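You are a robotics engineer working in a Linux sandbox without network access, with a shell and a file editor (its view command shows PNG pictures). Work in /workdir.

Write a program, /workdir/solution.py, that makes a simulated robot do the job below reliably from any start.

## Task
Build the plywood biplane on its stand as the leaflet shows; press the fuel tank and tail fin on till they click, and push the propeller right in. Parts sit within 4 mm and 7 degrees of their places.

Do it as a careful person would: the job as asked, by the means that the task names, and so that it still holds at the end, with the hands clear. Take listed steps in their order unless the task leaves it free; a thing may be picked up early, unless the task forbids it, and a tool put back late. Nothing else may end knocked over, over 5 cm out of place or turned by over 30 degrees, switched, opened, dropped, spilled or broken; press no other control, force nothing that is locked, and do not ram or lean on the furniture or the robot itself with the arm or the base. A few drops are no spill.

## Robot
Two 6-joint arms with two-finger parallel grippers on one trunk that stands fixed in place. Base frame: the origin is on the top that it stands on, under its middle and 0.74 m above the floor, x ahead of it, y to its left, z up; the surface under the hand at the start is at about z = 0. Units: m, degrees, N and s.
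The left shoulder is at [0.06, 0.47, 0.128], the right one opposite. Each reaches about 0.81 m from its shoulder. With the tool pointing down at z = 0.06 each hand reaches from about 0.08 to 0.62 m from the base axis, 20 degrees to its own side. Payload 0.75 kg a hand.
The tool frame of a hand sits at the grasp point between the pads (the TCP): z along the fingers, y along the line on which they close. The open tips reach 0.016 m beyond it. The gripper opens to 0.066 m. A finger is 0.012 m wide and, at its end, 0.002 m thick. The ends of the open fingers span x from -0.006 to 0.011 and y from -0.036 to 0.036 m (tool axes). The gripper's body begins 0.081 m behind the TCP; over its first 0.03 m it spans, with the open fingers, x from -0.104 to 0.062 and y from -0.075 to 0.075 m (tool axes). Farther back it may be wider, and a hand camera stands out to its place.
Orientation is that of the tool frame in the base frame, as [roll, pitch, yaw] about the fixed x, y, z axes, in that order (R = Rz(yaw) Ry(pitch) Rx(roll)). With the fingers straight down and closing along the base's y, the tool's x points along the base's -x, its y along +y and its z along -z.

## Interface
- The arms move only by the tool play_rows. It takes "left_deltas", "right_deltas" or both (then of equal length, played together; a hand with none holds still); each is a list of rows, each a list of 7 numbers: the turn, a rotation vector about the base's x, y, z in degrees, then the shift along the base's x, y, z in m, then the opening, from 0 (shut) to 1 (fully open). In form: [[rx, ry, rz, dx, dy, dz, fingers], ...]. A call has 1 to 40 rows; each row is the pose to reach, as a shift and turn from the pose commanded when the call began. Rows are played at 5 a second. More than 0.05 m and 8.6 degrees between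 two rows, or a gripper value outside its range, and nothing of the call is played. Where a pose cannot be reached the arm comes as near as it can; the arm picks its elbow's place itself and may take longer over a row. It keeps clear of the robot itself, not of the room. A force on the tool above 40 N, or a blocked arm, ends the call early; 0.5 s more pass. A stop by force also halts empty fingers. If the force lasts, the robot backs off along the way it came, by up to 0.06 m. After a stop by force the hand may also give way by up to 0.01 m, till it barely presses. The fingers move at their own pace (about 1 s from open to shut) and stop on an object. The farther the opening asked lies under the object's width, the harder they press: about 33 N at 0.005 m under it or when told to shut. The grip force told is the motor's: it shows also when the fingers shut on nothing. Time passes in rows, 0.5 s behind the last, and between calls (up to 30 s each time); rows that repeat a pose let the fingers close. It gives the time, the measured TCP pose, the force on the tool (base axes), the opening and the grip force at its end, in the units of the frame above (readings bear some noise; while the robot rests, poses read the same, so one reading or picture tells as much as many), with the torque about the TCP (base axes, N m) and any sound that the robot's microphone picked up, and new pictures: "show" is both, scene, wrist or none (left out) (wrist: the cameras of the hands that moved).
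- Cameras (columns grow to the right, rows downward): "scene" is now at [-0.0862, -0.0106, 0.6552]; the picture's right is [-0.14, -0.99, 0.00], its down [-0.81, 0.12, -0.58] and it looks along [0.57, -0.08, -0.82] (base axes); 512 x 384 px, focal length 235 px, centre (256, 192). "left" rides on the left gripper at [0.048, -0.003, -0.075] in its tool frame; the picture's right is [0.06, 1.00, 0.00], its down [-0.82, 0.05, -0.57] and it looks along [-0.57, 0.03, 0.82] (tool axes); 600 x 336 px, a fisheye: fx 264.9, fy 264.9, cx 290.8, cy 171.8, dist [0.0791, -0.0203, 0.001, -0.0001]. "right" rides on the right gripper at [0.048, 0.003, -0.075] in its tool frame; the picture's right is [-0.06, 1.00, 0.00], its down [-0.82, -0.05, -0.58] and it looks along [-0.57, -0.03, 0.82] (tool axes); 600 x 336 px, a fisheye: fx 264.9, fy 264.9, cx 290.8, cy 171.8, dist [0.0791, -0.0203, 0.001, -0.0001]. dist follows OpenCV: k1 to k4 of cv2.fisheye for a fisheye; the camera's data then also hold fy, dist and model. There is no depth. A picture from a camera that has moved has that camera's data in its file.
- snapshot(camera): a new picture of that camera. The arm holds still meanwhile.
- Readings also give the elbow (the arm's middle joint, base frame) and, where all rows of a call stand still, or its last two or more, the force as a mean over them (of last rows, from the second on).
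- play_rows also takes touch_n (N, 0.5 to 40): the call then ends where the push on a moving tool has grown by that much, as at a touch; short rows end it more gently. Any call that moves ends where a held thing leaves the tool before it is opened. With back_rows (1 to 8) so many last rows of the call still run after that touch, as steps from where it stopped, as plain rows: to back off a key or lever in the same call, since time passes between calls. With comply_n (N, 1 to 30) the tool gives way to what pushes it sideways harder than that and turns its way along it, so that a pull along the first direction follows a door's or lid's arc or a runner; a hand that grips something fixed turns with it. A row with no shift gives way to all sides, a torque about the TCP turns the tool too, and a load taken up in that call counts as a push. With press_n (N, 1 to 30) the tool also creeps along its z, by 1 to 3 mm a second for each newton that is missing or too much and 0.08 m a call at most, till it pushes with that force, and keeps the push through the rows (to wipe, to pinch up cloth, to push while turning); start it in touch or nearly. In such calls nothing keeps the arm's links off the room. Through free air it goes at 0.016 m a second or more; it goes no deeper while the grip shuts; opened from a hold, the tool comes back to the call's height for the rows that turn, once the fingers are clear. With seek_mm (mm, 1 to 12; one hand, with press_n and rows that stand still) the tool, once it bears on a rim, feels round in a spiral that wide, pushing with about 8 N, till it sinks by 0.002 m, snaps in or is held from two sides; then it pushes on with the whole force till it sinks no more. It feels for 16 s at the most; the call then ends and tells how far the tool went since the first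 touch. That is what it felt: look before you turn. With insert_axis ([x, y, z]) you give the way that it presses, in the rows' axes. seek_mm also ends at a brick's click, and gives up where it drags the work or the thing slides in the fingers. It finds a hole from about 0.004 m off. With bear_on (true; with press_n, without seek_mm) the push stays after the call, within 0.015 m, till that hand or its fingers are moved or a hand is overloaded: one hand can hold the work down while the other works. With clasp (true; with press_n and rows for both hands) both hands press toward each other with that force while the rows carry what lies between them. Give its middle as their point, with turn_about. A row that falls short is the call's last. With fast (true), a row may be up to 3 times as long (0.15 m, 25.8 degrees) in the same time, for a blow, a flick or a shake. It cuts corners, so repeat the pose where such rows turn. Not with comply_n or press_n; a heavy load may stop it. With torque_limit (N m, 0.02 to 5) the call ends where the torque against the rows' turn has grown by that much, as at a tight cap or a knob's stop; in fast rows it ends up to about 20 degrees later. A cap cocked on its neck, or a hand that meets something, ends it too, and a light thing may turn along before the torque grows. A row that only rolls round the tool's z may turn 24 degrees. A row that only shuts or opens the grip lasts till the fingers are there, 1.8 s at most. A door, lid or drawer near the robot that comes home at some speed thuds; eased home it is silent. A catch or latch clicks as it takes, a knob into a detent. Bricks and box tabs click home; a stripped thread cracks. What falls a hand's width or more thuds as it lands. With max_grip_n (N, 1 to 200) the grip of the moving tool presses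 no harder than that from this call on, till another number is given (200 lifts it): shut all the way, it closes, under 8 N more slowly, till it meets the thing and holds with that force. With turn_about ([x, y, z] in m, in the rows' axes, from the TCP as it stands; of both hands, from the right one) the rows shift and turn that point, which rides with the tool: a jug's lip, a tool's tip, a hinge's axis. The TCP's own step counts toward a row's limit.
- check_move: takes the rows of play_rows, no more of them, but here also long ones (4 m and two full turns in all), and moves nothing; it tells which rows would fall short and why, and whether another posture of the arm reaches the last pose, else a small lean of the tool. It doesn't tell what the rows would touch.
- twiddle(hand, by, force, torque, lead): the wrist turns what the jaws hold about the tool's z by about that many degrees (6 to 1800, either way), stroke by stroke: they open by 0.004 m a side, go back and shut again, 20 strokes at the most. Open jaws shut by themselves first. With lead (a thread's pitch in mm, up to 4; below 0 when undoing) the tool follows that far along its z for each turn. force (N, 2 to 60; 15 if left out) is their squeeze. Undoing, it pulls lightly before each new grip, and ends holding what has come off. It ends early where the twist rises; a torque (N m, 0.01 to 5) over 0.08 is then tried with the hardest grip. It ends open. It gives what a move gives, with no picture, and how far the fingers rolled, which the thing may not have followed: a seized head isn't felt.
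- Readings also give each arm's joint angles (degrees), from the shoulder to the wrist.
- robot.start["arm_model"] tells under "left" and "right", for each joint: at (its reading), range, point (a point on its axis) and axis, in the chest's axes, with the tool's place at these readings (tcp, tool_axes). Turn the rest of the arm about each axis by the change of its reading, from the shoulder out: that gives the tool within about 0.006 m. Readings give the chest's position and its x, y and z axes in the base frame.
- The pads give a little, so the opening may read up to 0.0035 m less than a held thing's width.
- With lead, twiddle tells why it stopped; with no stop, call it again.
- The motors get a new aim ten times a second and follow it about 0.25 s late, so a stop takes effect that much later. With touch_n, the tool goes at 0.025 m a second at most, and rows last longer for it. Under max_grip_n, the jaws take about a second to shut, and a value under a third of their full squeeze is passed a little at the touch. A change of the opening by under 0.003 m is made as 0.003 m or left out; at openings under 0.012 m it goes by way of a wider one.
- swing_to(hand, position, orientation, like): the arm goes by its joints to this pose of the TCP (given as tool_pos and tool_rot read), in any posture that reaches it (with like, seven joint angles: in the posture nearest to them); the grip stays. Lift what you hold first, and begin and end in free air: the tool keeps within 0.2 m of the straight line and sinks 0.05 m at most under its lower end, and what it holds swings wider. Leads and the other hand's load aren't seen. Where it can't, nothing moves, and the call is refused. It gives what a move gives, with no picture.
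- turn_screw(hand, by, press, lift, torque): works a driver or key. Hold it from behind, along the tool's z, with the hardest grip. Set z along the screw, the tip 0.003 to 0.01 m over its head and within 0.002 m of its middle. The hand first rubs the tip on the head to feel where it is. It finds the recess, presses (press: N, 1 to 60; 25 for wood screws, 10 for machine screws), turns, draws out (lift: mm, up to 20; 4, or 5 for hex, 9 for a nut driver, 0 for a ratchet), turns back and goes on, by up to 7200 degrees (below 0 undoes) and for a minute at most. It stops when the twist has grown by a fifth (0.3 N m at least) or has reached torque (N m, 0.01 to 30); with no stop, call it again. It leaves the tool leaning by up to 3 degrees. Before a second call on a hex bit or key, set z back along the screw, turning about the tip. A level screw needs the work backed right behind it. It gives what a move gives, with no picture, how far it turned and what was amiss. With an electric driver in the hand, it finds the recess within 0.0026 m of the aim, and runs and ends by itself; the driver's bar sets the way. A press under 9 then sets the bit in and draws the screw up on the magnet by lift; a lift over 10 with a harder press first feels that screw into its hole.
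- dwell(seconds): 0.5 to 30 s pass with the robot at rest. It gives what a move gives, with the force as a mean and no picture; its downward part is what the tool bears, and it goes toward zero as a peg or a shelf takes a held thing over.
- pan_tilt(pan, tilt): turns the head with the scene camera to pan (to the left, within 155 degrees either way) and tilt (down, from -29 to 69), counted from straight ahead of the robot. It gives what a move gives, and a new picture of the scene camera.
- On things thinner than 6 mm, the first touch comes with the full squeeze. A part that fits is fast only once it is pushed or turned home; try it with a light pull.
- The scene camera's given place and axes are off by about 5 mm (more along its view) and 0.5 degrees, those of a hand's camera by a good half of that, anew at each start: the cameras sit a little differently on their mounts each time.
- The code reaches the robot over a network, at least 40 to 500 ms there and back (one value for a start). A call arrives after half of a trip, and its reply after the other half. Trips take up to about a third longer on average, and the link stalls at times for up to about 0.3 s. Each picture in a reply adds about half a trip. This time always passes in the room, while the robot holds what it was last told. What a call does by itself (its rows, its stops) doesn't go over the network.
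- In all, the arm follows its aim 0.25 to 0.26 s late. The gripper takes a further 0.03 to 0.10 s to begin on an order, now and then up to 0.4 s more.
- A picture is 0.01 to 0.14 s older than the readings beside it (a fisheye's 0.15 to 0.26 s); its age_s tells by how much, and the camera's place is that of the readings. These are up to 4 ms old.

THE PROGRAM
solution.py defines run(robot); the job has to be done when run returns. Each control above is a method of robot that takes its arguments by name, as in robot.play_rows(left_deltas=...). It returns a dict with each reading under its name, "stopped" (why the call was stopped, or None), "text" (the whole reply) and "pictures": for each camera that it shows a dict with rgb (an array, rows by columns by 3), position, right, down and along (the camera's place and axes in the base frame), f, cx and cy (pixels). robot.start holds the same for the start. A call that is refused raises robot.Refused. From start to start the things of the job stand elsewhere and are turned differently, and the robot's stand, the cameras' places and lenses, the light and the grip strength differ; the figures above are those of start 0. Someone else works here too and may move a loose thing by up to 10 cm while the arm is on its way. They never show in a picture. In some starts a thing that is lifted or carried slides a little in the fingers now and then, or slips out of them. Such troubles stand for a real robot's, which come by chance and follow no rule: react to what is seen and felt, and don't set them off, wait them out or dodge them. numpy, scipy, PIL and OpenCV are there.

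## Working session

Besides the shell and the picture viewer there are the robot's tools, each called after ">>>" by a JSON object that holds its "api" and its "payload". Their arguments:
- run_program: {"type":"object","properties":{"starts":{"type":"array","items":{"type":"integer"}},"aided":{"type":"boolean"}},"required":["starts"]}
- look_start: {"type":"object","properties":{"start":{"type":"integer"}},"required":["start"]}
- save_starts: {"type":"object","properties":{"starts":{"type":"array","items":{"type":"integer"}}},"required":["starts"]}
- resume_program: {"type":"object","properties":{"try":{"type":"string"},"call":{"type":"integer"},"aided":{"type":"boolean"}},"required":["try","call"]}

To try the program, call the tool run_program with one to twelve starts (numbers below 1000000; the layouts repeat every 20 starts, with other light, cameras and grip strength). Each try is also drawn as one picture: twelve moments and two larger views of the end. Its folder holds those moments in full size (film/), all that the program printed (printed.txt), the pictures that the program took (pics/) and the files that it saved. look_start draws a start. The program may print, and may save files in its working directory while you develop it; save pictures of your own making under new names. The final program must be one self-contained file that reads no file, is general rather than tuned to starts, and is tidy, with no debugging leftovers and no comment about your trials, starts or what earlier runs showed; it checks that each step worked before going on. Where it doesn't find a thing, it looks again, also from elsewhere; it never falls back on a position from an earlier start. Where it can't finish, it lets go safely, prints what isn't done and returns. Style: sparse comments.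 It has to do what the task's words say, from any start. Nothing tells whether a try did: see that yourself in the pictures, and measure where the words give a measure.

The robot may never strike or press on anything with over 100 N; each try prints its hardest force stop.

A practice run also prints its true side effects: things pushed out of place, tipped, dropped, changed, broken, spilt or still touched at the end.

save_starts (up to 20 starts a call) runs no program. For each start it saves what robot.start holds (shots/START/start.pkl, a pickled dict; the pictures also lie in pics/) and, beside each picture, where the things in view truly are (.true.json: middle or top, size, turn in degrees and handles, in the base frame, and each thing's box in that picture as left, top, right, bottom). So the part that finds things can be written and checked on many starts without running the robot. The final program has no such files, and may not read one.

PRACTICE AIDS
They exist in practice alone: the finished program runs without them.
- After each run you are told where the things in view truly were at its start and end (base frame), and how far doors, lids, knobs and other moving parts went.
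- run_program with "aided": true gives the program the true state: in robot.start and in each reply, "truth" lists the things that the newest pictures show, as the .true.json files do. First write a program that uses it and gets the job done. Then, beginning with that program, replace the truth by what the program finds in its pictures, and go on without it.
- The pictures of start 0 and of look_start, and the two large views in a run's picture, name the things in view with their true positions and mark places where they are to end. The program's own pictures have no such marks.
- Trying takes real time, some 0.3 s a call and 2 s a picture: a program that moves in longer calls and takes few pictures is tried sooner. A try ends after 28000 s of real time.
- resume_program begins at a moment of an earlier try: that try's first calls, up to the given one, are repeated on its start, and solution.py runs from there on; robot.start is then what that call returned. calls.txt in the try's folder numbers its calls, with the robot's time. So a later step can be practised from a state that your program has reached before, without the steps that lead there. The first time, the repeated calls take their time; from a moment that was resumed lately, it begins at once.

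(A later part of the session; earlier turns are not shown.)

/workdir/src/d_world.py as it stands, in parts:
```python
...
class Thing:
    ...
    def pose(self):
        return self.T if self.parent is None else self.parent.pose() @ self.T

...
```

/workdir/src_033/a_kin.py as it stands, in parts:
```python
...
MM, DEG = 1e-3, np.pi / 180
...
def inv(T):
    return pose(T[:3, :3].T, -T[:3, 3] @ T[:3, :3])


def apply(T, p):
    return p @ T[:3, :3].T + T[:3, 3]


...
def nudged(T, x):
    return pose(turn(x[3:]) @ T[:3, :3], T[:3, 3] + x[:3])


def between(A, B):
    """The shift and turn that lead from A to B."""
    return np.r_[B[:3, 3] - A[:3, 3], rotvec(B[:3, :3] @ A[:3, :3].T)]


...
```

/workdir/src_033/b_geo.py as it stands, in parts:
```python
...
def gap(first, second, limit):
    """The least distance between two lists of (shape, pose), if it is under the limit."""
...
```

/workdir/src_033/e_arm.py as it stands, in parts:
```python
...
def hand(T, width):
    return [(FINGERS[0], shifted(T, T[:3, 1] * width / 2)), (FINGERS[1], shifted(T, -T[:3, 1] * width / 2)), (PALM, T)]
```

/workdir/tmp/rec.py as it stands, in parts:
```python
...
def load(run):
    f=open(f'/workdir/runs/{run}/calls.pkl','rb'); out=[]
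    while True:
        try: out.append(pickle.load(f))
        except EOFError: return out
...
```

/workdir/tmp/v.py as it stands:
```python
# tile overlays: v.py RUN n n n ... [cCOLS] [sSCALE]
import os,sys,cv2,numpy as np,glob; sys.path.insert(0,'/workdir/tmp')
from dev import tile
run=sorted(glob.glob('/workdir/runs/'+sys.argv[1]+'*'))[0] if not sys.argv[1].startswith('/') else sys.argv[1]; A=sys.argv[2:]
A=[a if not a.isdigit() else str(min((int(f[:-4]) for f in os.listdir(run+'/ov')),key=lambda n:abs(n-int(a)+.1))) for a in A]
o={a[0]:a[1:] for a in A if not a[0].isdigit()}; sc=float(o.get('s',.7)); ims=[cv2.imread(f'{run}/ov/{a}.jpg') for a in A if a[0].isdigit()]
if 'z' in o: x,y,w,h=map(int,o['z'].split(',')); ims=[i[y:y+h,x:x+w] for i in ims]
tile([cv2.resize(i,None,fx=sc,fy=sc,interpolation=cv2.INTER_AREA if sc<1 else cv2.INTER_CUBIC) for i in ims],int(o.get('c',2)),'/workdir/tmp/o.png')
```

View /workdir/runs/035_start120/film.png

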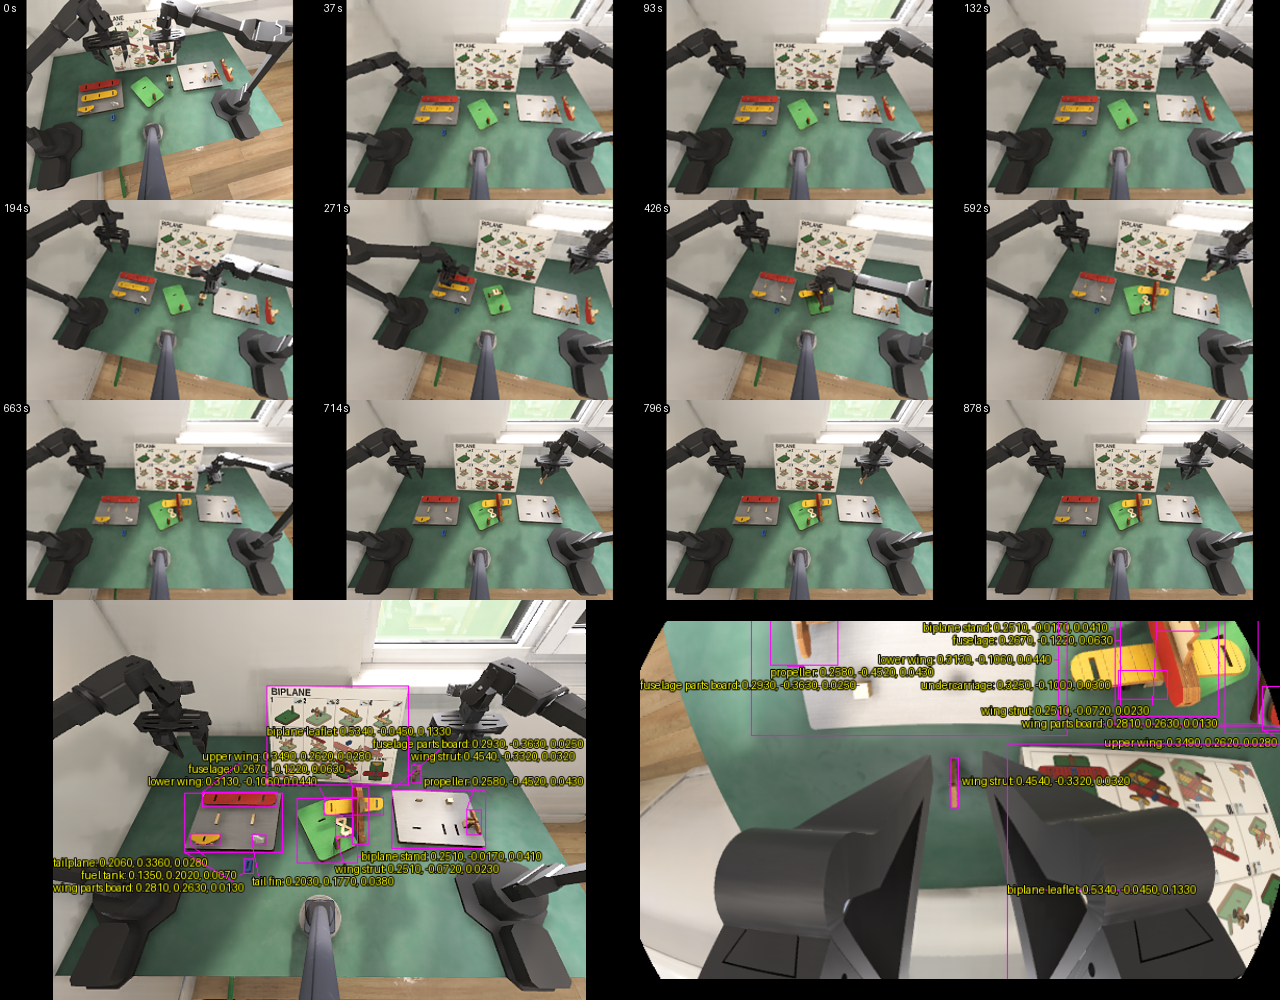

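```bash
cd /workdir; cat src/c_parts.py src/f_rig.py
```

```text
from b_geo import *
# ---------------------------------------------------------------- the kit (mm; x along the span, y to the tail, z up)

def rect(w, h, x=0, y=0):
    return [(x - w / 2, y - h / 2), (x + w / 2, y - h / 2), (x + w / 2, y + h / 2), (x - w / 2, y + h / 2)]


def rounded(w, h, r, y=0, steps=3):
    return [(sx * (w / 2 - r) + r * np.cos(a), y + sy * (h / 2 - r) + r * np.sin(a))
            for k, (sx, sy) in enumerate([(1, 1), (-1, 1), (-1, -1), (1, -1)]) for a in (k + np.arange(steps + 1) / steps) * np.pi / 2]


def disc(r, steps, y):
    return [(r * np.cos(a), y + r * np.sin(a)) for a in np.arange(steps) * 2 * np.pi / steps]


def mirrored(half):
    return half + [(-x, y) for x, y in half[::-1] if x]


def tab(a, b, top):
    return [(a, top - 1.25), (a + 1.25, top), (b - 1.25, top), (b, top - 1.25)]


def block(x, y, z, material='dark'):
    return Hull([(a, b, c) for a in x for b in y for c in z], material)


def wing(span, chord, corner, colour):
    slots = [rect(SLOT, 20), rect(SLOT, 26, 78), rect(SLOT, 26, -78)]
    return Shape(Prism('z', 0, 6, [rounded(span, chord, corner), *slots], colour))


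def finger(sign):
    blade = [(x, sign * y, z) for x, y, z in [(-.9, 0, 16), (8.9, 0, 16), (8.9, 2, 16), (-.9, 2, 16),
                                              (-19.6, 5.2, -37), (20.8, 5.2, -37), (20.8, 20.4, -37), (-19.6, 20.4, -37)]]
    knuckle = [(x, sign * y, z) for x, z in [(-19, -37), (22, -37), (29, -43), (30, -52), (25, -60), (22, -82), (-22, -82), (-26, -58)] for y in (5.5, 24)]
    shape = Shape(Hull(blade, 'dark', quiet=False), Hull(knuckle, 'dark'))
    shape.crease[:] = False
    return shape


SLOT = 6.3
BLADE = [(0, 0), (5, 1.35), (8.3, 4), (22, 2), (38, 5), (42, 10), (38, 15), (22, 18), (8.3, 16), (5, 18.65), (0, 20)]
SHAPES = {
    'stand': Shape(Prism('z', 1.8, 20, [rounded(124, 184, 14), rect(24.2, SLOT, 0, -26)], 'green'),
                   Prism('x', -6, 6, [[(60, 20), (82, 20), (77, 82), (65, 82)]], 'green')),
    'wing board': Shape(Prism('z', 0, 16, [rounded(260, 200, 6)], 'grey')),
    'fuselage board': Shape(Prism('z', 0, 16, [rounded(250, 190, 6), rect(24, 6, -66, -48), rect(6, 26, 16.5, -46), rect(6, 26, 54.5, -46)], 'grey'),
                            Prism('x', 76, 90, [[(-40, 16), (-20, 16), (-20, 50), (-26, 50), (-26, 40), (-34, 40), (-34, 50), (-40, 50)]], 'ply', quiet=True),
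                            block((93, 105), (-36, -24), (16, 33), 'ply'), block((-54, -34), (49, 55), (16, 29), 'ply'),
                            block((45, 61), (44, 60), (16, 33), 'ply')),
    'leaflet': Shape(Prism('x', -210, 210, [[(-96, 0), (96, 0), (70, 265), (60, 265)]], 'white', 'white'), step=15 * MM),
    'undercarriage': Shape(
        Prism('y', -3, 3, [mirrored([(12, 0), (12, 12), (17, 12), (17, 23), (38, 23), (38, 33), (13.4, 46)]), [(-15.4, 31), (15.4, 31), (0, 40.3)]], 'ply'),
        Prism('z', 46, 52, [rounded(30, 36, 3.2, steps=2)], 'ply'),
        Prism('x', -3, 3, [[(-10, 52), *tab(-10, 10, 71), (10, 52)]], 'ply'),
        *[Prism('x', x, x + 6, [disc(15, 20, 28)], 'dark', 'dark') for x in (38, -44)],
        *[Prism('x', x, x + 2, [disc(5, 8, 28)], 'red', quiet=True) for x in (44, -46)]),
    'lower wing': wing(204, 42, 17, 'yellow'),
    'upper wing': wing(240, 48, 20.5, 'red'),
    'fuselage': Shape(
        Prism('x', -9.25, 9.25, [[(-83.5, 28.7), (-72.8, 34.7), (-2.9, 34.7), (1.1, 25.7), (17.1, 25.7), (21.1, 32.7), (49.2, 25.7), (83.2, 25.7),
                                  (83.2, 16), (58, 16), (1.5, 0), (-61.5, 0), (-74.8, 2), (-83.5, 9.8)]], 'red'),
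        Prism('x', -3, 3, [[(-50.5, 34.7), (-45, 51.9), (-38.9, 51.9), *tab(-38.9, -18.9, 70), (-18.9, 51.9), (-12.8, 51.9), (-7.2, 34.7)]], 'ply'),
        Prism('x', -3, 3, [[(60.1, 25.7), *tab(60.1, 76.1, 43.7), (76.1, 25.7)]], 'ply')),
    'strut': Shape(Prism('x', -3, 3, [mirrored([(11.8, 0), (13, 1.2), (13, 6), (18, 6), (18, 16.5), (6, 32), (18, 47.5), (18, 58), (13, 58), (13, 62.8), (11.8, 64)]),
                                      [(-10, 51.8), (10, 51.8), (0, 37)], [(-10, 12.2), (10, 12.2), (0, 27)]], 'ply')),
    'tailplane': Shape(Prism('z', 0, 6, [mirrored([(9.2, -17), (40, -1), (44, 7), (40, 17)]), rect(SLOT, 16)], 'yellow')),
    'tank': Shape(Prism('z', 0, 12.8, [rounded(20, 36, 6.5), rect(SLOT, 20)], 'blue', 'blue')),
    'fin': Shape(Prism('z', 0, 12.9, [rounded(16, 28, 3, -1.2, 2), rect(SLOT, 16, 0, -1.2)], 'white', 'white'),
                 Prism('x', -3, 3, [[(-13.9, 12.9), (1.9, 41), (10.9, 42.8), (15.8, 35.8), (12.7, 12.9)]], 'white', 'white')),
    'propeller': Shape(Prism('y', -11.5, -5.5, [mirrored(BLADE)], 'edge'), Prism('y', -5.5, 17, [disc(2.8, 12, 10)], 'brass', 'brass'),
                       Hull([(x, y, z) for r, y in ((8, -11.5), (7, -14), (3, -17.5)) for x, z in disc(r, 10, 10)], 'red')),
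}
FINGERS, PAD = (finger(1), finger(-1)), np.array([4, 0, 12]) * MM
PALM = Shape(block((-26, 26), (-76, 76), (-112, -81)), block((-30, 30), (-30, 30), (-200, -112)),
             block((-105, -26), (-26, 26), (-135, -72)), block((26, 63), (-14, 14), (-95, -76)), step=8 * MM)
from e_arm import *
# ---------------------------------------------------------------- moving

WIDEST, FRONT = .066, .65
SAG = np.array([0, -.1, -.15, -.5, -.39, 0]) * DEG
STOPS = np.array([[-174, -103, 3, -174, -125, -174], [174, 69.5, 177, 174, 125.5, 174]]) * DEG
FRICTION = np.array([.3, .6, .5, .25, .25, .35]) * DEG
STIFFNESS = np.array([43, 170, 170, 40, 30, 11])
SIGNS = np.array(np.meshgrid(1, *[[1, -1]] * 5)).reshape(6, -1).T
PARKED = {side: np.array([yaw, -8, 97, 0, 91, yaw]) * DEG for side, yaw in (('left', -28), ('right', 28))}
POLE = Shape(Hull([(x - .4 * z * .3, y, z) for x, y in disc(52, 8, 0) for z in (0, 600)], 'grey'), step=30 * MM)
FOOT = Shape(Prism('z', 0, 22, [disc(108, 8, 0)], 'dark', 'dark', True), Prism('z', 0, 190, [disc(72, 8, 0)], 'dark', 'dark', True), step=30 * MM)
FEET = [(FOOT, pose(p=s * [1, 1, 0])) for s in SHOULDER.values()]
# The robot refuses to take a hand into this zone round either foot.
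GUARD = Shape(Prism('z', 0, 108, [disc(116, 16, 0)], 'dark', 'dark', True), step=30 * MM)
FIXTURES, GUARDS = FEET + [(POLE, pose())], [(GUARD, T) for _, T in FEET]


def limbs(side, q):
    """Centres of balls, 45 mm in radius, along the arm."""
    T, points, _ = chain(side, q)
    u, upper = np.linspace(0, 1, 7)[:, None], rz(q[0]) @ ry(q[1]) @ (UPPER_ARM * Z)
    return np.vstack([points[1] + upper * u[3:], points[2] + (points[3] - points[2]) * u, points[3] + T[:3, 2] * .05])


def reachable(q, slack=0.):
    return bool((q > LOWEST - slack).all() and (q < HIGHEST + slack).all())


class Rig:
    def __init__(self, robot):
        self.robot, self.world, self.wall, self.clicks, self.boldness = robot, World(), .565, 0, 0
        self.rng = np.random.default_rng(0)
        self.arms = [Arm(self.world, side, robot.start) for side in ('left', 'right')]
        self.stated = Camera.stated(robot.start['pictures']['scene'])
        self.head = Camera(self.world, 'head', self.stated, spread(5, .5))
        for arm in self.arms:
            arm.command, arm.adrift, arm.opening, arm.trim = arm.tool, True, WIDEST, np.array([0, -.24, -.06, 0, 0, 0]) * DEG

    def other(self, arm):
        return self.arms[arm is self.arms[0]]

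    def call(self, control, **arguments):
        reply = getattr(self.robot, control)(**arguments)
        for arm in self.arms:
            if arm.side + '_tool_pos' in reply:
                arm.read(reply)
        self.clicks += any(sound in reply['text'].partition('heard')[2] for sound in ('snap', 'click'))
        return reply

    def snapshot(self, arm):
        return Picture(self.call('snapshot', camera=arm.side)['pictures'][arm.side], arm.camera)

    def look(self, arm, *focus):
        picture = self.snapshot(arm)
        self.world.observe(picture, focus)
        arm.looks += arm.seen
        return picture

    def calibrate(self, arm):
        """Finds how a camera sits on its hand: what changes in the picture as the fingers shut gives their outline."""
        self.anchor(arm)
        before = self.snapshot(arm).image
        self.fingers(arm, .02)
        picture, centre = self.snapshot(arm), apply(arm.pose(), PAD)
        change = np.log((picture.image + 10) / (before + 10))
        moved = np.clip(norm(change - np.median(change, (0, 1)), axis=2) / .12 - .5, 0, 1)
        moved = cv2.erode(cv2.medianBlur(moved, 5), np.ones((3, 3)))[..., None]
        picture.image = np.float32(moved * COLOURS['dark'][0] + (1 - moved) * arm.camera.mat)
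        G = self.world.relation(arm, arm.camera, centre)
        fit = Fit(picture, arm.bodies()[:2], [], centre, G @ self.world.cov @ G.T + spread(.03, .02))
        if fit.support > .55:
            self.world.constrain(G, fit.motion, np.linalg.inv(fit.information / 15 + np.linalg.inv(spread(30, 10))))
        self.fingers(arm, WIDEST)
        self.look(arm)

    def look_round(self, pan, tilt):
        data = self.call('pan_tilt', pan=pan, tilt=tilt)['pictures']['scene']
        self.head.T, self.stated = Camera.stated(data) @ inv(self.stated) @ self.head.T, Camera.stated(data)
        self.head.loosen(spread(1.5, .2))
        picture = Picture(data, self.head)
        self.world.observe(picture)
        return picture

    def aim(self, arm, q, lead=0):
        """The pose to command so that the arm truly comes to rest at the joint angles q."""
        load = gravity_torques(arm.side, q)
        return fk(arm.side, np.clip(q - arm.error[:6] - arm.error[6:12] * load - arm.error[12:] + SAG * load + arm.trim + lead, *STOPS))

    def anchor(self, arm):
        """The arm's command; if that isn't known exactly, it gets one where it stands."""
        if arm.adrift:
            T = self.aim(arm, arm.q + arm.bias)
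            with contextlib.suppress(self.robot.Refused):
                reply = self.call('swing_to', hand=arm.side, position=T[:3, 3].tolist(), like=arm.joints,
                                  orientation=Rotation.from_matrix(T[:3, :3]).as_euler('xyz', degrees=True).tolist())
                arm.command, arm.adrift = arm.tool if reply['stopped'] else T, bool(reply['stopped'])
        return arm.command

    def play(self, arm, poses):
        rows = []
        for A, B in zip([self.anchor(arm), *poses], poses):
            d = between(A, B)
            n = int(max(norm(d[:3]) / .048, norm(d[3:]) / (8.3 * DEG))) + 1
            rows += [nudged(A, d * (k + 1) / n) for k in range(n)]
        for k in range(0, len(rows), 40):
            steps = np.array([between(arm.command, T) for T in rows[k:k + 40]])
            deltas = np.c_[steps[:, 3:] / DEG, steps[:, :3], [arm.opening / WIDEST] * len(steps)].tolist()
            reply = self.call('play_rows', **{arm.side + '_deltas': deltas}, show='none')
            arm.command = rows[k + len(steps) - 1]
            if reply['stopped'] or any('out of reach' in key for key in reply):
                arm.command, arm.adrift = arm.tool, True
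                raise Trouble('a move ended early: %s' % (reply['stopped'] or 'out of reach'))

    def fingers(self, arm, opening):
        arm.opening = min(opening, WIDEST)
        for _ in range(3 * (abs(arm.width - arm.opening) > 1.5 * MM)):
            width = arm.width
            self.play(arm, [self.anchor(arm)] * 3)
            if abs(arm.width - arm.opening) < 1.5 * MM or abs(arm.width - width) < .3 * MM:
                break

    def follow(self, arm, poses, point=PAD, pushes=None, tail=6):
        """Leads the tool through true poses, with a point of it pushing with the given forces.

        Moving joints are led by their friction, and the others are shaken by as much so that they don't stick.
        """
        last, rows, n = arm.q + arm.bias, [], len(poses) + tail
        for k in range(n):
            i = min(k, len(poses) - 1)
            q = ik(arm.side, poses[i])
            T, points, axes = chain(arm.side, q)
            J = np.cross(axes, apply(T, point) - points)
            if k == 0:
                signs = SIGNS[norm((SIGNS * FRICTION) @ J, axis=1).argmin()]
            moving, last = np.clip((q - last) / (.5 * FRICTION), -1, 1), q
            shake = 1.2 * signs * (-1) ** (k // 2) * min(1, (n - 1 - k) / max(tail / 2, 1))
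            strain = 0 if pushes is None else J @ pushes[i] / STIFFNESS
            rows.append(self.aim(arm, q, strain + FRICTION * (.7 * moving + (1 - abs(moving)) * shake)))
        self.play(arm, rows)

    def glide(self, arm, T, speed=.025, tail=2):
        start, d = arm.pose(), between(arm.pose(), T)
        n = int(max(norm(d[:3]), norm(d[3:]) * .1) / speed * 5) + 1
        self.follow(arm, [nudged(start, d * (k + 1) / n) for k in range(n)], tail=tail)

    def settle(self, arm, T, tolerance, point=PAD, tries=3):
        """Comes to rest with a point of the tool within the tolerance, if it can."""
        for _ in range(tries):
            self.glide(arm, T, tail=10)
            arm.trim = np.clip(arm.trim + .2 * (ik(arm.side, T) - arm.q - arm.bias), -.6 * DEG, .6 * DEG)
            if norm(apply(arm.pose(), point) - apply(T, point)) < tolerance:
                break

    def room(self, arm, q, obstacles, limit, width=None, load=None, partner=None):
        """The least gap, up to the limit, between an arm with its load and all else."""
        T, balls, width = fk(arm.side, q), limbs(arm.side, q), arm.width if width is None else width
        own = hand(T, width) + ([(load[0], T @ load[1])] if load else [])
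        corners = np.vstack([apply(B, s.corners) for s, B in own])
        far = np.maximum(corners.max(0), balls.max(0) + .045)
        limit = min(limit, corners[:, 2].min(), balls[:, 2].min() - .045, 4 * (self.wall - far[1]), FRONT - far[0])
        if partner is not None:
            its = limbs(self.other(arm).side, partner)
            limit = min(limit, norm(balls[:, None] - its, axis=2).min() - .09, norm(corners[:, None] - its, axis=2).min() - .045)
        for shape, B in obstacles:
            if shape.hi[2] > .1 or shape is PALM:
                limit = min(limit, shape.nearest(apply(inv(B), balls), limit + .045) - .045)
        if min(norm(corners - B[:3, 3] - .05 * Z, axis=1).min() for _, B in GUARDS) < .2:
            limit = gap(hand(self.aim(arm, q), width), GUARDS, limit - self.boldness) + self.boldness
        return gap(own, obstacles + FIXTURES, limit)

    def route(self, arm, goal):
        """Joint angles from here to the goal that keep clear of everything."""
        other = self.other(arm)
        obstacles, load = self.world.bodies(arm, arm.held), arm.held and (arm.held.shape, arm.held.T)
        start = arm.q + arm.bias

        def room(q, limit):
            return self.room(arm, q, obstacles, limit, load=load, partner=other.q)

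        def steps(a, b):
            d = between(fk(arm.side, a), fk(arm.side, b))
            n = int(max(norm(d[:3]) / .02, abs(b - a).max() / (4 * DEG))) + 1
            return [a + (b - a) * (k + 1) / n for k in range(n)]

        ends = [(fk(arm.side, q), room(q, .02)) for q in (start, goal)]

        def free(path, margin):
            for k in np.random.default_rng(0).permutation(len(path)):
                T = fk(arm.side, path[k])
                need = min(margin, *(g - 2 * MM + 6 * margin * max(norm(between(E, T) * [1, 1, 1, .1, .1, .1]) - .025, 0) for E, g in ends))
                if room(path[k], need + MM) < need:
                    return False
            return True

        def away(q, up, back):
            moved = ik(arm.side, shifted(fk(arm.side, q) @ pose(p=-back * Z), up * Z))
            return moved if reachable(moved) and abs(moved - q).max() < 50 * DEG else q - np.array([0, 2.2, -.7, 0, 0, 0]) * (up + back)

        steps_off = [(0, 0), (.03, 0), (0, .04), (.07, 0), (.04, .06), (.12, 0), (.08, .1), (.19, 0)]
        plans = [[away(start, *a), away(goal, *b)] for a, b in sorted(((a, b) for a in steps_off for b in steps_off), key=np.sum)]
        plans += [[away(start, *a), PARKED[arm.side], away(goal, *a)] for a in steps_off]
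        for _ in range(80):
            via = np.clip((start + goal) / 2 + self.rng.normal(size=6) * [.3, .3, .4, .3, .4, .7] - [0, .3, 0, 0, 0, 0], LOWEST, HIGHEST)
            plans.append([away(start, *self.rng.uniform(0, .08, 2)), via, away(goal, *self.rng.uniform(0, .08, 2))])
        for margin in (.025, .012, .004):
            for vias in plans:
                nodes = [start, *vias, goal]
                path = [q for a, b in zip(nodes, nodes[1:]) for q in steps(a, b)]
                if all(reachable(q, 8 * DEG) for q in vias) and free(path, margin):
                    return path
        raise Trouble('no free way for the %s arm' % arm.side)

    def travel(self, arm, T):
        path = self.route(arm, ik(arm.side, T))
        rows = path[:3] + path[3:-4:2] + path[3:][-4:] + path[-1:] * 2
        self.play(arm, [self.aim(arm, q) for q in rows])

    def park(self, arm):
        if abs(arm.q + arm.bias - PARKED[arm.side]).max() > 6 * DEG:
            self.travel(arm, fk(arm.side, PARKED[arm.side]))
```

```bash
cd /workdir; export OMP_NUM_THREADS=1; python3 tmp/v.py 035_start120 194 203 212 214 218 220 225 228 231 241 c3 s0.7; sed -n 186,245p runs/035_start120/calls.txt | cut -c1-120 | sed -n 30,60p
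```

```text
215 523.3 s play_rows
216 523.6 s snapshot
217 526.9 s play_rows
218 527.2 s snapshot
219 531.2 s play_rows
220 531.6 s snapshot
221 538.0 s play_rows
222 540.2 s play_rows
223 541.9 s play_rows
224 544.9 s play_rows
225 545.3 s snapshot
226 550.4 s play_rows
227 552.5 s play_rows
228 552.8 s snapshot
229 555.2 s play_rows
230 561.9 s play_rows
231 562.4 s snapshot
232 565.2 s play_rows
233 565.6 s snapshot
234 569.6 s play_rows
235 572.7 s play_rows
236 574.5 s play_rows
237 575.9 s play_rows
238 579.0 s play_rows
239 579.4 s snapshot
240 583.9 s play_rows
241 584.2 s snapshot
242 586.5 s dwell
243 592.4 s play_rows
244 593.8 s pan_tilt
245 594.4 s snapshot
```

View /workdir/tmp/o.png

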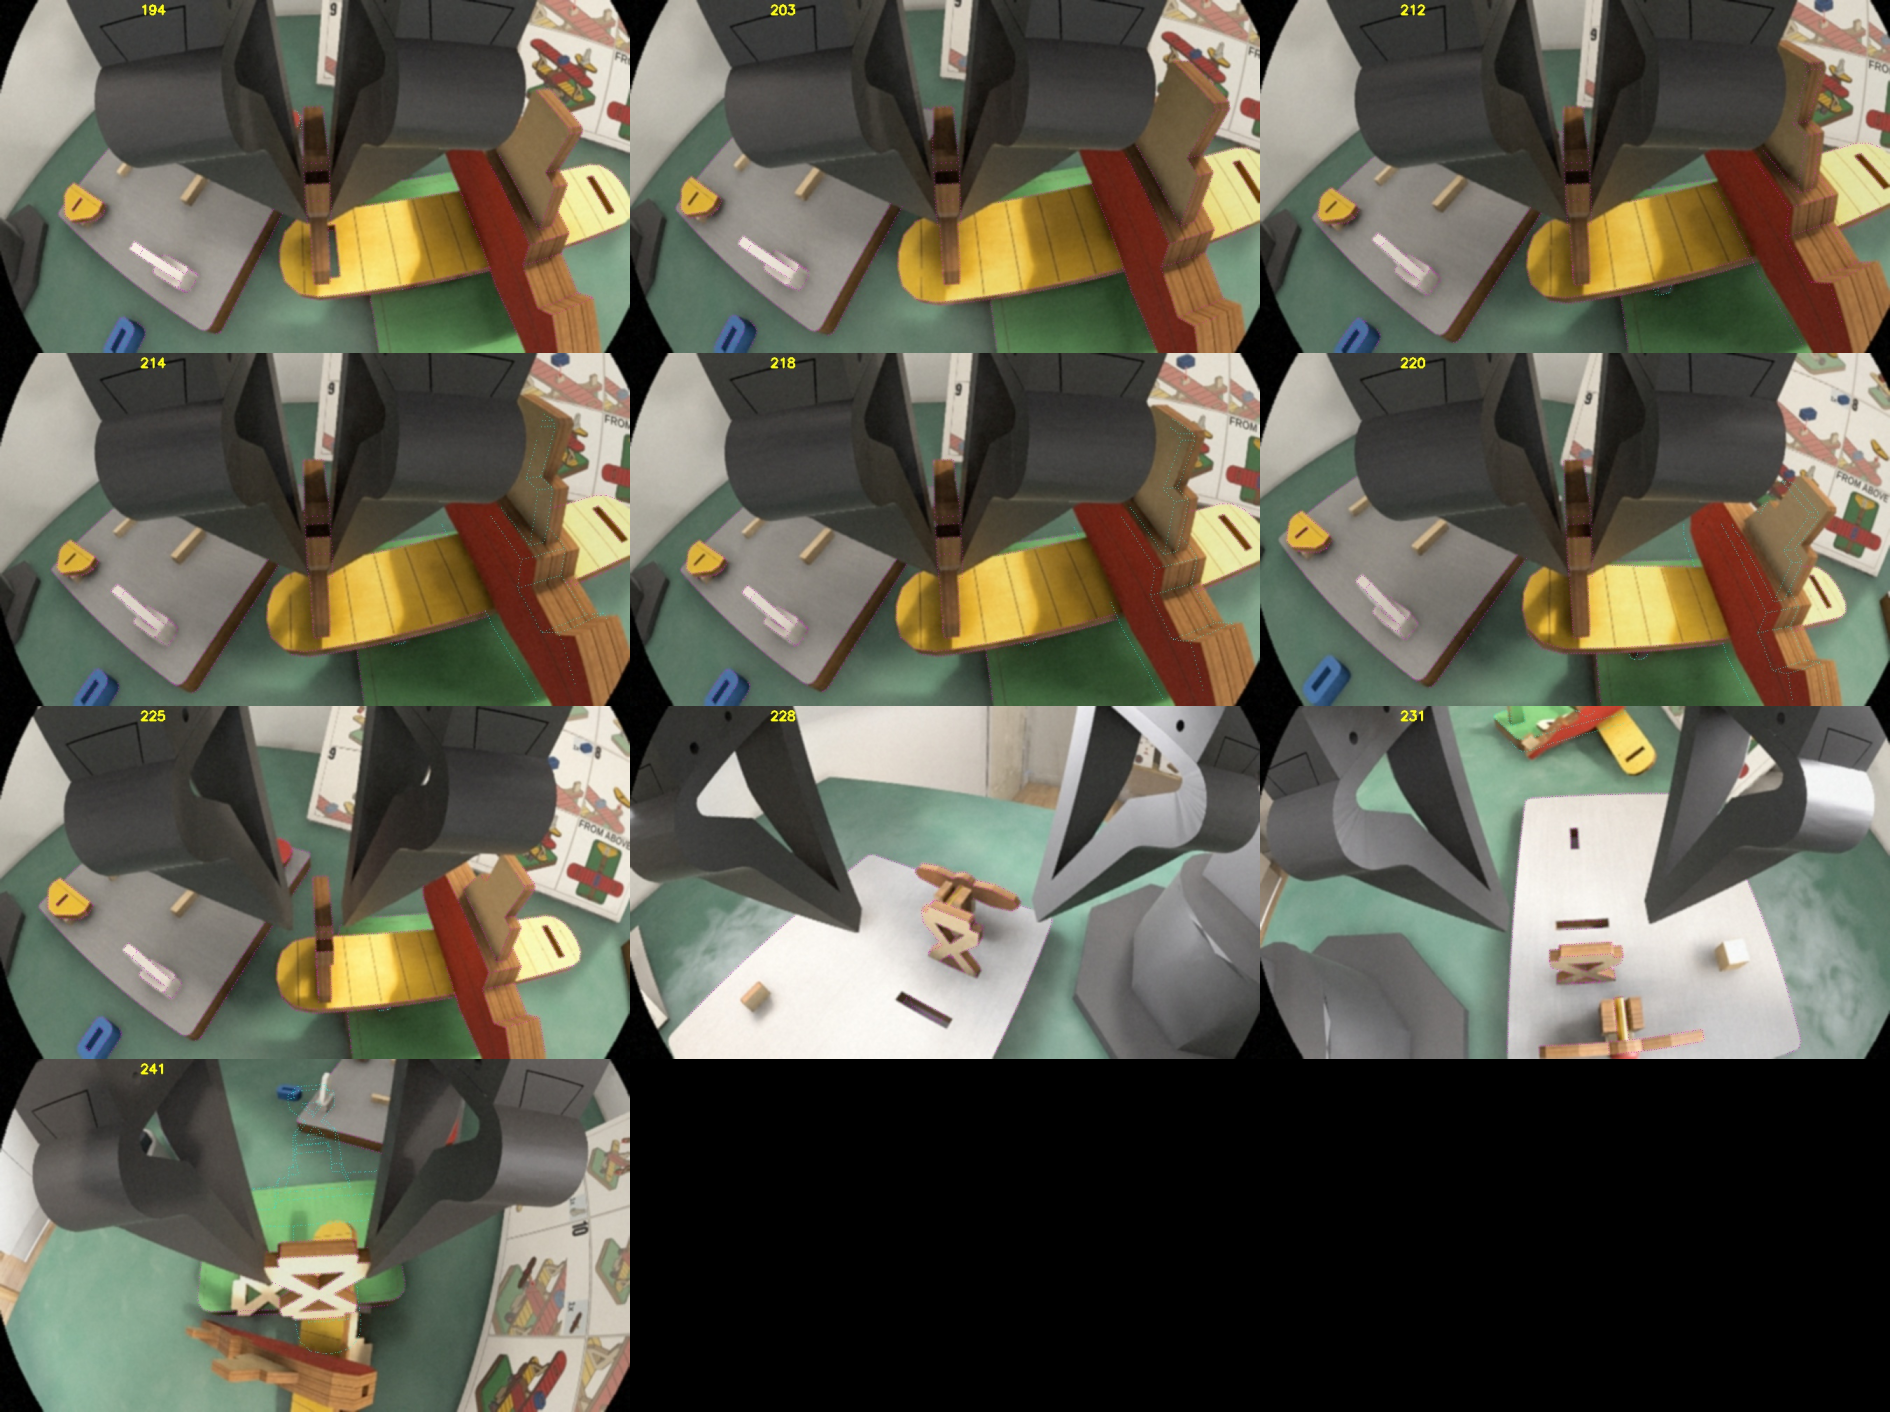

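```bash
cd /workdir; cat tmp/devjob.py | head -120; cat src/b_geo.py | sed -n 1,161p | grep -n "def gap" -A32
```

```text
import sys,os,traceback,time,pickle; sys.path[:0]=['/workdir/src','/workdir/tmp']
from dev import *
import i_job
from i_job import *
from rec import *
LOG=open('log.txt','w',buffering=1); os.makedirs('ov',exist_ok=True)
ST={'n0':0,'rec':None,'cpu':0}
def say(*a):
    r=ST['rec']; print('%d'%(ST['n0']+r.n),'%.0f'%getattr(r,'last',r.start).get('t',0),*a,file=LOG)
def wrap(cls,name,after=None,before=None):
    f=getattr(cls,name)
    def g(*a,**k):
        if before: before(*a,**k)
        r=f(*a,**k)
        if after: after(r,*a,**k)
        return r
    setattr(cls,name,g)
def overlay(pic,rig,focus):
    t=time.process_time(); n=ST['n0']+ST['rec'].n
    im=draw(pic,rig.world,1.5,things=[t for t in rig.world.things if t.fit is not None or t in focus])
    cv2.putText(im,str(n),(200,20),0,.6,(0,255,255),2); cv2.imwrite('ov/%d.jpg'%n,im); ST['cpu']+=time.process_time()-t
    say('  look',' '.join('%s%s:%.2f/%d'%('*'*(t in focus),t.name[:5],t.fit.support,t.fit.count) for t in rig.world.things if t.fit is not None and (t.fit.count or t in focus)))
wrap(Rig,'look',lambda r,rig,arm,*focus:overlay(r,rig,focus))
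wrap(Rig,'look_round',lambda r,rig,*a:overlay(r,rig,()))
def called(r,rig,control,**k):
    e=extra(r) if control!='snapshot' else ''
    if r.get('stopped') or 'heard' in e or 'reach' in e or 'click' in e: say('  !!',control,e[:300])
wrap(Rig,'call',called)
wrap(Finder,'identify',lambda r,s,t,*a,**k:say(' identify',t.name,r,(t.centre()*1e3).round(0),t.pose()[2,:3].round(2)))
wrap(Planner,'plan',lambda r,s,*a:say(' plan',s.thing.name,'%.1f'%r[0],'bold'*(s.rig.boldness>0),[(a.side,round(g.width*1e3),(apply(g.T,PAD)*1e3).round().tolist(),g.T[:3,2].round(1).tolist()) for a,g,_ in r[1] or []]))
wrap(Job,'take',lambda r,s,arm,t,g:say(' took',t.name,'w %.1f'%(arm.width*1e3),(between(g.T,inv(t.T))*[1e3,1e3,1e3,57,57,57]).round(1)))
def fl(r,s,*a):
    M=inv(s.job.goal(s.thing)@tilted(s.part,s.corner,s.stage[3]))@s.thing.pose()
    say('   stage',s.stage.round(1),'read',s.read.round(1),'seen',r.round(1),'rot',(rotvec(M[:3,:3])/DEG).round(1),'S',(s.job.stand.pose()[:2,3]*1e3).round(1))
wrap(Fitting,'look',fl,lambda s,*a:setattr(s,'read',s.place()))
def err(job,t): 
    M=inv(job.stand.pose()@t.place)@t.pose(); return np.r_[(apply(M,t.shape.mid)-t.shape.mid)*1e3,rotvec(M[:3,:3])/DEG].round(1)
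def save(job,tag):
    rob=job.rig.robot; job.rig.robot=None; n=ST['n0']+ST['rec'].n
    pickle.dump((n,job),open('state_%s.pkl'%tag,'wb')); job.rig.robot=rob; say('saved',tag,'call',ST['rec'].n)
def begin(robot,state=None):
    ST['rec']=robot=Rec(robot)
    if state is None: return Job(robot)
    ST['n0'],job=pickle.load(open('/workdir/runs/'+state,'rb')); job.rig.robot=robot
    for t in job.world.things: t.shape=SHAPES.get(t.name)
    job.rig.__dict__.setdefault('rng',np.random.default_rng(0)); job.rig.__dict__.setdefault('clicks',0); job.rig.__dict__.setdefault('boldness',0); job.__dict__.setdefault('tried',[])
    for t in job.parts: t.__dict__.setdefault('clicks',0); t.__dict__.setdefault('stuck',False)
    _,job.lower_wing,job.fuselage,*job.struts,job.upper_wing,job.tank,_,job.fin,job.propeller=job.parts; job.attempt=0
    job.propeller.place=PARTS['propeller'].place.copy(); job.rig.wall=max(job.rig.wall,.565)
    for a in job.rig.arms:
        a.adrift=True; a.command=a.tool; a.joints=list(robot.start[a.side+'_joint angles'])
    for t in job.done:
        if t.parent is not job.bearer(t): t.attach(job.bearer(t))
    return job
def auto(robot,*states):
    def far(s):
        job=pickle.load(open('/workdir/runs/'+s,'rb'))[1]; return sum(norm(a.tool[:3,3]-robot.start[a.side+'_tool_pos']) for a in job.rig.arms)
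    return begin(robot,min(states,key=far))
def resumed(robot,run,k,n,step=None):
    """State k of a run, replayed up to its call n; then the real robot takes over."""
    R=Replay(run); job=begin(R,'%s/state_%s.pkl'%(run,k)); R.n=ST['n0']; R.C=R.C[:n+1]; F={}
    wrap(Fitting,'__init__',lambda r,s,*a:F.update(f=s))
    cmd={}
    wrap(Rig,'play',lambda r,rig,arm,*a,**k:cmd.update({arm:arm.command}))
    try: (step or (lambda j:j.fit(j.parts[k])))(job)
    except End: pass
    ST['n0']=n; ST['rec']=job.rig.robot=Rec(robot); return job,F.get('f')
def side_view(rig,b,point,azs,dists=(.16,.19,.22),elevs=(10,20,30)):
    obst=rig.world.bodies(b); C=[]
    for az,roll,up,elev,dist in itertools.product(azs,(0,180),(-15,0,15),elevs,dists):
        d=rz(az*DEG)@ry(elev*DEG)@X; d2=rz(az*DEG)@ry((elev+up)*DEG)@X; right=unit(np.cross(d2,Z)); R=np.c_[right,np.cross(d2,right),d2]@rz(roll*DEG)
        Tt=pose(R,point-d*dist)@inv(b.camera.T); q=ik(b.side,Tt)
        if reachable(q) and rig.room(b,q,obst,.03,partner=rig.other(b).q)>.014: C.append((.2*abs(q[3])+.2*abs(q[5])+abs(up)*.01+elev*.03+dist*20,(az,elev,dist),Tt))
    c=min(C,key=lambda c:c[0]); rig.travel(b,c[2]); return c[1]
def tru(job,names=('lower wing','fuselage','wing strut','upper wing')):
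    T=ST['rec'].truth or []
    return ' '.join('%s z%s t%d'%(t['name'][:3],[round(z*1e3) for z in t['foot_top_z']],t['tilt']) for n in names for t in T if t['name']==n)
def errs(job,P): return ' '.join('%s%s'%(p.name[:2],err(job,p)[[0,2,4,5]]) for p in P)
def named(cls,name):
    wrap(cls,name,before=lambda s,*a,**k:say(' >',name,*[getattr(x,'name',x) for x in a]))
for n in('recover','put_down','press','search','look_over','move_aside','drag','centre_tail','reseat'): named(Job,n)
wrap(Fitting,'withdraw',lambda r,s:say(' > withdraw',s.thing.name,'' if r else 'STUCK'))
wrap(Job,'audit',lambda r,s,t:say(' audit' if t in s.done else ' > AUDIT FAILED',t.name,err(s,t)))
wrap(Finder,'inspect',lambda r,s,t,*a,**k:t is s.stand and len(s.done)==10 and say('  offsets',' '.join('%s%s'%(p.name[:2],(s.offset(p)*1e3).round(1)) for p in s.done[4:])))
wrap(Job,'misfit',lambda r,s,t:ST.update(mis=r))
wrap(Finder,'inspect',lambda r,s,t,*a,**k:t.name in PARTS and t.parent is s.bearer(t) and say('   misfit',t.name,(np.array(s.misfit(t))*[1e3,1e3,57,57]).round(1)))
_T=Trouble.__init__
def _ti(s,*a): Exception.__init__(s,*a); ST['rec'] and say(' TROUBLE',*a)
Trouble.__init__=_ti
wrap(Job,'fit',lambda r,s,t:(say('DONE',t.name,err(s,t),'clicks',s.rig.clicks),save(s,len(s.done))))
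def stop(r,s,t):
    if ST['last']<10 and len(s.done)>=ST['last']: raise End
wrap(Job,'fit',stop); ST['last']=10
def main(job,first=0,last=10):
    i_job.print=lambda *a:isinstance(a[0],Trouble) or say(' TROUBLE other',traceback.format_exc()[-700:])
    try:
        if not job.done and not ST['n0']: job.persist(lambda _:job.survey(),job.parts[0],3); ST['S0']=job.stand.pose(); save(job,0)
        ST["last"]=last; job.build()
    except End: pass
    except Exception: say(traceback.format_exc()); print(traceback.format_exc()[-200:])
    job.wind_up()
    say('END',len(job.done),' '.join('%s%s'%(p.name[:2],err(job,p)[:3]) for p in job.done))
    say('cpu',time.process_time(),ST['cpu']); print('done',len(job.done))
128:def gap(first, second, limit):
129-    """The least distance between two lists of (shape, pose), if it is under the limit."""
130-    for a, A in first:
131-        centre = apply(A, a.mid)
132-        for b, B in second:
133-            local = (centre - B[:3, 3]) @ B[:3, :3]
134-            if norm(np.maximum(np.maximum(b.lo - local, local - b.hi), 0)) < a.radius + limit:
135-                M = inv(B) @ A
136-                limit = a.nearest(apply(inv(M), b.skin), b.nearest(apply(M, a.skin), limit))
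137-    return limit
138-
139-
140-def cast(bodies, o, d, floor=True):
141-    """First hits of rays on (shape, pose) pairs or the table: distance, body, face, material, normal."""
142-    t = np.where((d[:, 2] < -1e-3) & floor, -o[2] / np.minimum(d[:, 2], -1e-3), 9.)
143-    body, face, material = np.full(len(d), -1), np.zeros(len(d), int), np.full(len(d), MAT)
144-    normal = np.tile(Z, (len(d), 1))
145-    for i, (shape, T) in enumerate(bodies):
146-        c = apply(T, shape.mid) - o
147-        some = np.flatnonzero(c @ c - np.maximum(d @ c, 0) ** 2 < shape.radius ** 2)
148-        if not len(some):
149-            continue
150-        start, way = (o - T[:3, 3]) @ T[:3, :3], d[some] @ T[:3, :3]
151-        over = np.ascontiguousarray(1 / (way.T + 1e-12))
152-        for j, piece in enumerate(shape.pieces):
153-            t0, t1 = (piece.box - start)[..., None] * over
154-            k = np.flatnonzero(np.maximum(np.minimum(t0, t1).max(0), 0) < np.minimum(np.maximum(t0, t1).min(0), t[some]) + 1e-9)
155-            if len(k):
156-                far, f = piece.hit(start, way[k])
157-                first = far < t[some[k]]
158-                k, f = some[k[first]], f[first]
159-                t[k], body[k], face[k] = far[first], i, (i + 1) * 10000 + j * 100 + f
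160-                material[k], normal[k] = piece.materials[f], piece.normals[f] @ T[:3, :3].T
```

```bash
cd /workdir; export OMP_NUM_THREADS=1; cat tmp/rec.py | head -50; cat > tmp/t40.py <<'E'
import sys,os,pickle; sys.path[:0]=['/workdir/src','/workdir/tmp']
from i_job import *
run,k,n=sys.argv[1],sys.argv[2],int(sys.argv[3])
n0,job=pickle.load(open(f'/workdir/runs/{run}/state_{k}.pkl','rb'))
for t in job.world.things: t.shape=SHAPES.get(t.name)
C=pickle.load(open(f'/workdir/runs/{run}/calls.pkl','rb'))
print(n0,type(C),len(C)); c=C[n]; print([type(x) for x in c]); print(c[0])
a=c[1]; key=[x for x in a if 'deltas' in x][0]; arm=job.rig.arms[key[0]=='r']
print(np.array(a[key])[:8]*[1,1,1,1e3,1e3,1e3,66])
print(arm.pose().round(3)); print(job.struts[0].pose().round(3))
E
python3 tmp/t40.py 035_start120 4 226
```

```text
import pickle, time, atexit
class Rec:
    """Records all calls and replies (dev only)."""
    def __init__(s,robot): s.r=robot; s.start=robot.start; s.Refused=robot.Refused; s.f=open('calls.pkl','wb'); pickle.dump(('start',{},robot.start),s.f); s.n=0; s.last=robot.start; s.truth=robot.start.get('truth')
    def __getattr__(s,k):
        def f(**kw):
            r=getattr(s.r,k)(**kw); s.n+=1; s.last=r; pickle.dump((k,kw,r),s.f); s.f.flush()
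            if r.get('truth'): s.truth=r['truth']
            return r
        return f
def load(run):
    f=open(f'/workdir/runs/{run}/calls.pkl','rb'); out=[]
    while True:
        try: out.append(pickle.load(f))
        except EOFError: return out
def extra(r): return ' | '.join(l for l in r['text'].split('\n') if not l.startswith(('left_','right_','chest','head','t:','left joints','right joints')))
class End(BaseException): pass
class Replay:
    """Gives the recorded replies again, whatever is asked."""
    class Refused(Exception): pass
    def __init__(s,run): s.C=load(run); s.start=s.C[0][2]; s.n=0
    def __getattr__(s,k):
        def f(**kw):
            s.n+=1
            if s.n>=len(s.C) or s.C[s.n][0]!=k: raise End('call %d %s'%(s.n,k))
            return s.C[s.n][2]
        return f
225 <class 'tuple'> 3Traceback (most recent call last):
  File "/workdir/tmp/t40.py", line 7, in <module>
    print(n0,type(C),len(C)); c=C[n]; print([type(x) for x in c]); print(c[0])
                                ~^^^
IndexError: tuple index out of range
```

```bash
cd /workdir; export OMP_NUM_THREADS=1; cat > tmp/t40.py <<'E'
import sys,os,pickle; sys.path[:0]=['/workdir/src','/workdir/tmp']
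from i_job import *
from rec import *
np.set_printoptions(precision=1,suppress=True,linewidth=150)
run,k,n=sys.argv[1],sys.argv[2],int(sys.argv[3])
n0,job=pickle.load(open(f'/workdir/runs/{run}/state_{k}.pkl','rb'))
for t in job.world.things: t.shape=SHAPES.get(t.name)
C=load(run)
c=C[n]
a=c[1]; key=[x for x in a if 'deltas' in x][0]; arm=job.rig.arms[key[0]=='r']
R=np.array(a[key])
print(R[:8]*[1,1,1,1e3,1e3,1e3,66])
s=job.struts[0]; print('pad in strut', apply(inv(s.pose())@arm.pose(),PAD)*1e3)
T=arm.pose(); 
for r in R[:5]:
    B=nudged(T,np.r_[r[3:6],r[:3]*DEG]); print(apply(inv(s.pose())@B,PAD)*1e3)
B=nudged(T,np.r_[R[0][3:6],R[0][:3]*DEG])
print([round(1e3*gap(hand(nudged(T,u*between(T,B)),arm.width),[(s.shape,s.pose())],.03),1) for u in np.linspace(0,1,11)])
E
python3 tmp/t40.py 035_start120 4 226; cat src/e_arm.py; grep -n "def nearest" -A14 src/b_geo.py
```

```text
[[  -0.2   -0.4    0.2    0.3    0.1   -2.5   18.6]
 [  -0.3   -0.3   -3.5   10.6  -15.     5.5   18.6]
 [  -0.3   -0.3   -7.1   20.1  -30.9   13.    18.6]
 [  -0.4   -0.3  -10.7   28.8  -47.7   19.8   18.6]
 [  -0.4   -0.4  -18.    43.3  -83.2   31.7   18.6]
 [  -0.4   -0.5  -25.2   54.1 -121.1   40.9   18.6]
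 [  -0.4   -0.7  -32.4   60.9 -160.7   47.2   18.6]
 [  -0.4   -0.9  -39.5   63.7 -201.5   50.5   18.6]]
pad in strut [ 2.2  4.  62.6]
[ 2.1  3.7 60.2]
[-15.8   0.9  68.1]
[-34.3  -0.8  75.4]
[-53.   -1.4  82.2]
[-91.2   0.8  93.9]
[np.float64(4.0), np.float64(4.0), np.float64(4.0), np.float64(4.1), np.float64(4.1), np.float64(4.1), np.float64(4.1), np.float64(4.1), np.float64(4.1), np.float64(4.1), np.float64(4.1)]
from d_world import *
# ---------------------------------------------------------------- arms

OFFSET = np.array([.8, .5, .5, 1.2, 1., 4.]) * DEG
YIELD = np.array([.001, .06, .08, .4, .4, .001]) * DEG
PLAY = np.array([.08, .07, .1, .2, .2, .3]) * DEG


class Arm(Thing):
    """An arm, with what its joints are off by: always, under their load, and just now."""

    def __init__(self, world, side, reply):
        self.side, self.error, self.q, self.held, self.grip, self.looks = side, np.zeros(18), None, None, None, 0
        super().__init__(world, side, None, np.diag(np.r_[OFFSET, YIELD, PLAY] ** 2))
        self.read(reply)
        self.camera = Camera(world, 'camera', inv(self.tool) @ Camera.stated(reply['pictures'][side]), spread(3.2, .35), self)

    def read(self, reply):
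        self.tool = pose(Rotation.from_euler('xyz', reply[self.side + '_tool_rot'], degrees=True).as_matrix(), reply[self.side + '_tool_pos'])
        self.width, self.joints = reply[self.side + '_width'], list(reply[self.side + '_joint angles'])
        q, P = ik(self.side, self.tool), self.world.cov
        if self.q is not None:
            keep, k = np.exp(-abs(q - self.q) / (4 * DEG) - norm(q - self.q) / (30 * DEG)), np.arange(12, 18) + self.at.start
            self.error[12:] *= keep
            P[k] *= keep[:, None]
            P[:, k] *= keep
            P[k, k] += (1 - keep ** 2) * PLAY ** 2
        self.q, self.load = q, gravity_torques(self.side, q)
        self.correct(0)

    def correct(self, x):
        self.error += x
        self.bias = self.error[:6] + self.error[6:12] * self.load + self.error[12:]
        self.T, self.points, self.axes = chain(self.side, self.q + self.bias)

    def jacobian(self):
        J, joints = np.zeros((6, len(self.world.cov))), np.c_[np.cross(self.points, self.axes), self.axes].T
        J[:, self.at] = np.c_[joints, joints * self.load, joints]
        return J

    def bodies(self):
        return hand(self.T, self.width)

    def empty(self):
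        return self.held is None or self.width < self.grip.width - 4.5 * MM

    def marks(self, camera):
        return self.bodies()[:2] if camera is self.camera and self.looks < 3 and self.width > .06 else []


def hand(T, width):
    return [(FINGERS[0], shifted(T, T[:3, 1] * width / 2)), (FINGERS[1], shifted(T, -T[:3, 1] * width / 2)), (PALM, T)]
118:    def nearest(self, p, limit):
119-        """The least distance of the points, if it is under the limit."""
120-        p = p[((p > self.lo - limit) & (p < self.hi + limit)).all(1)]
121-        for piece in self.pieces if len(p) else ():
122-            near = p[((p > piece.box[0] - max(limit, 0)) & (p < piece.box[1] + max(limit, 0))).all(1)]
123-            if len(near):
124-                limit = min(limit, piece.distance(near).min())
125-        return limit
126-
127-
128-def gap(first, second, limit):
129-    """The least distance between two lists of (shape, pose), if it is under the limit."""
130-    for a, A in first:
131-        centre = apply(A, a.mid)
132-        for b, B in second:
```

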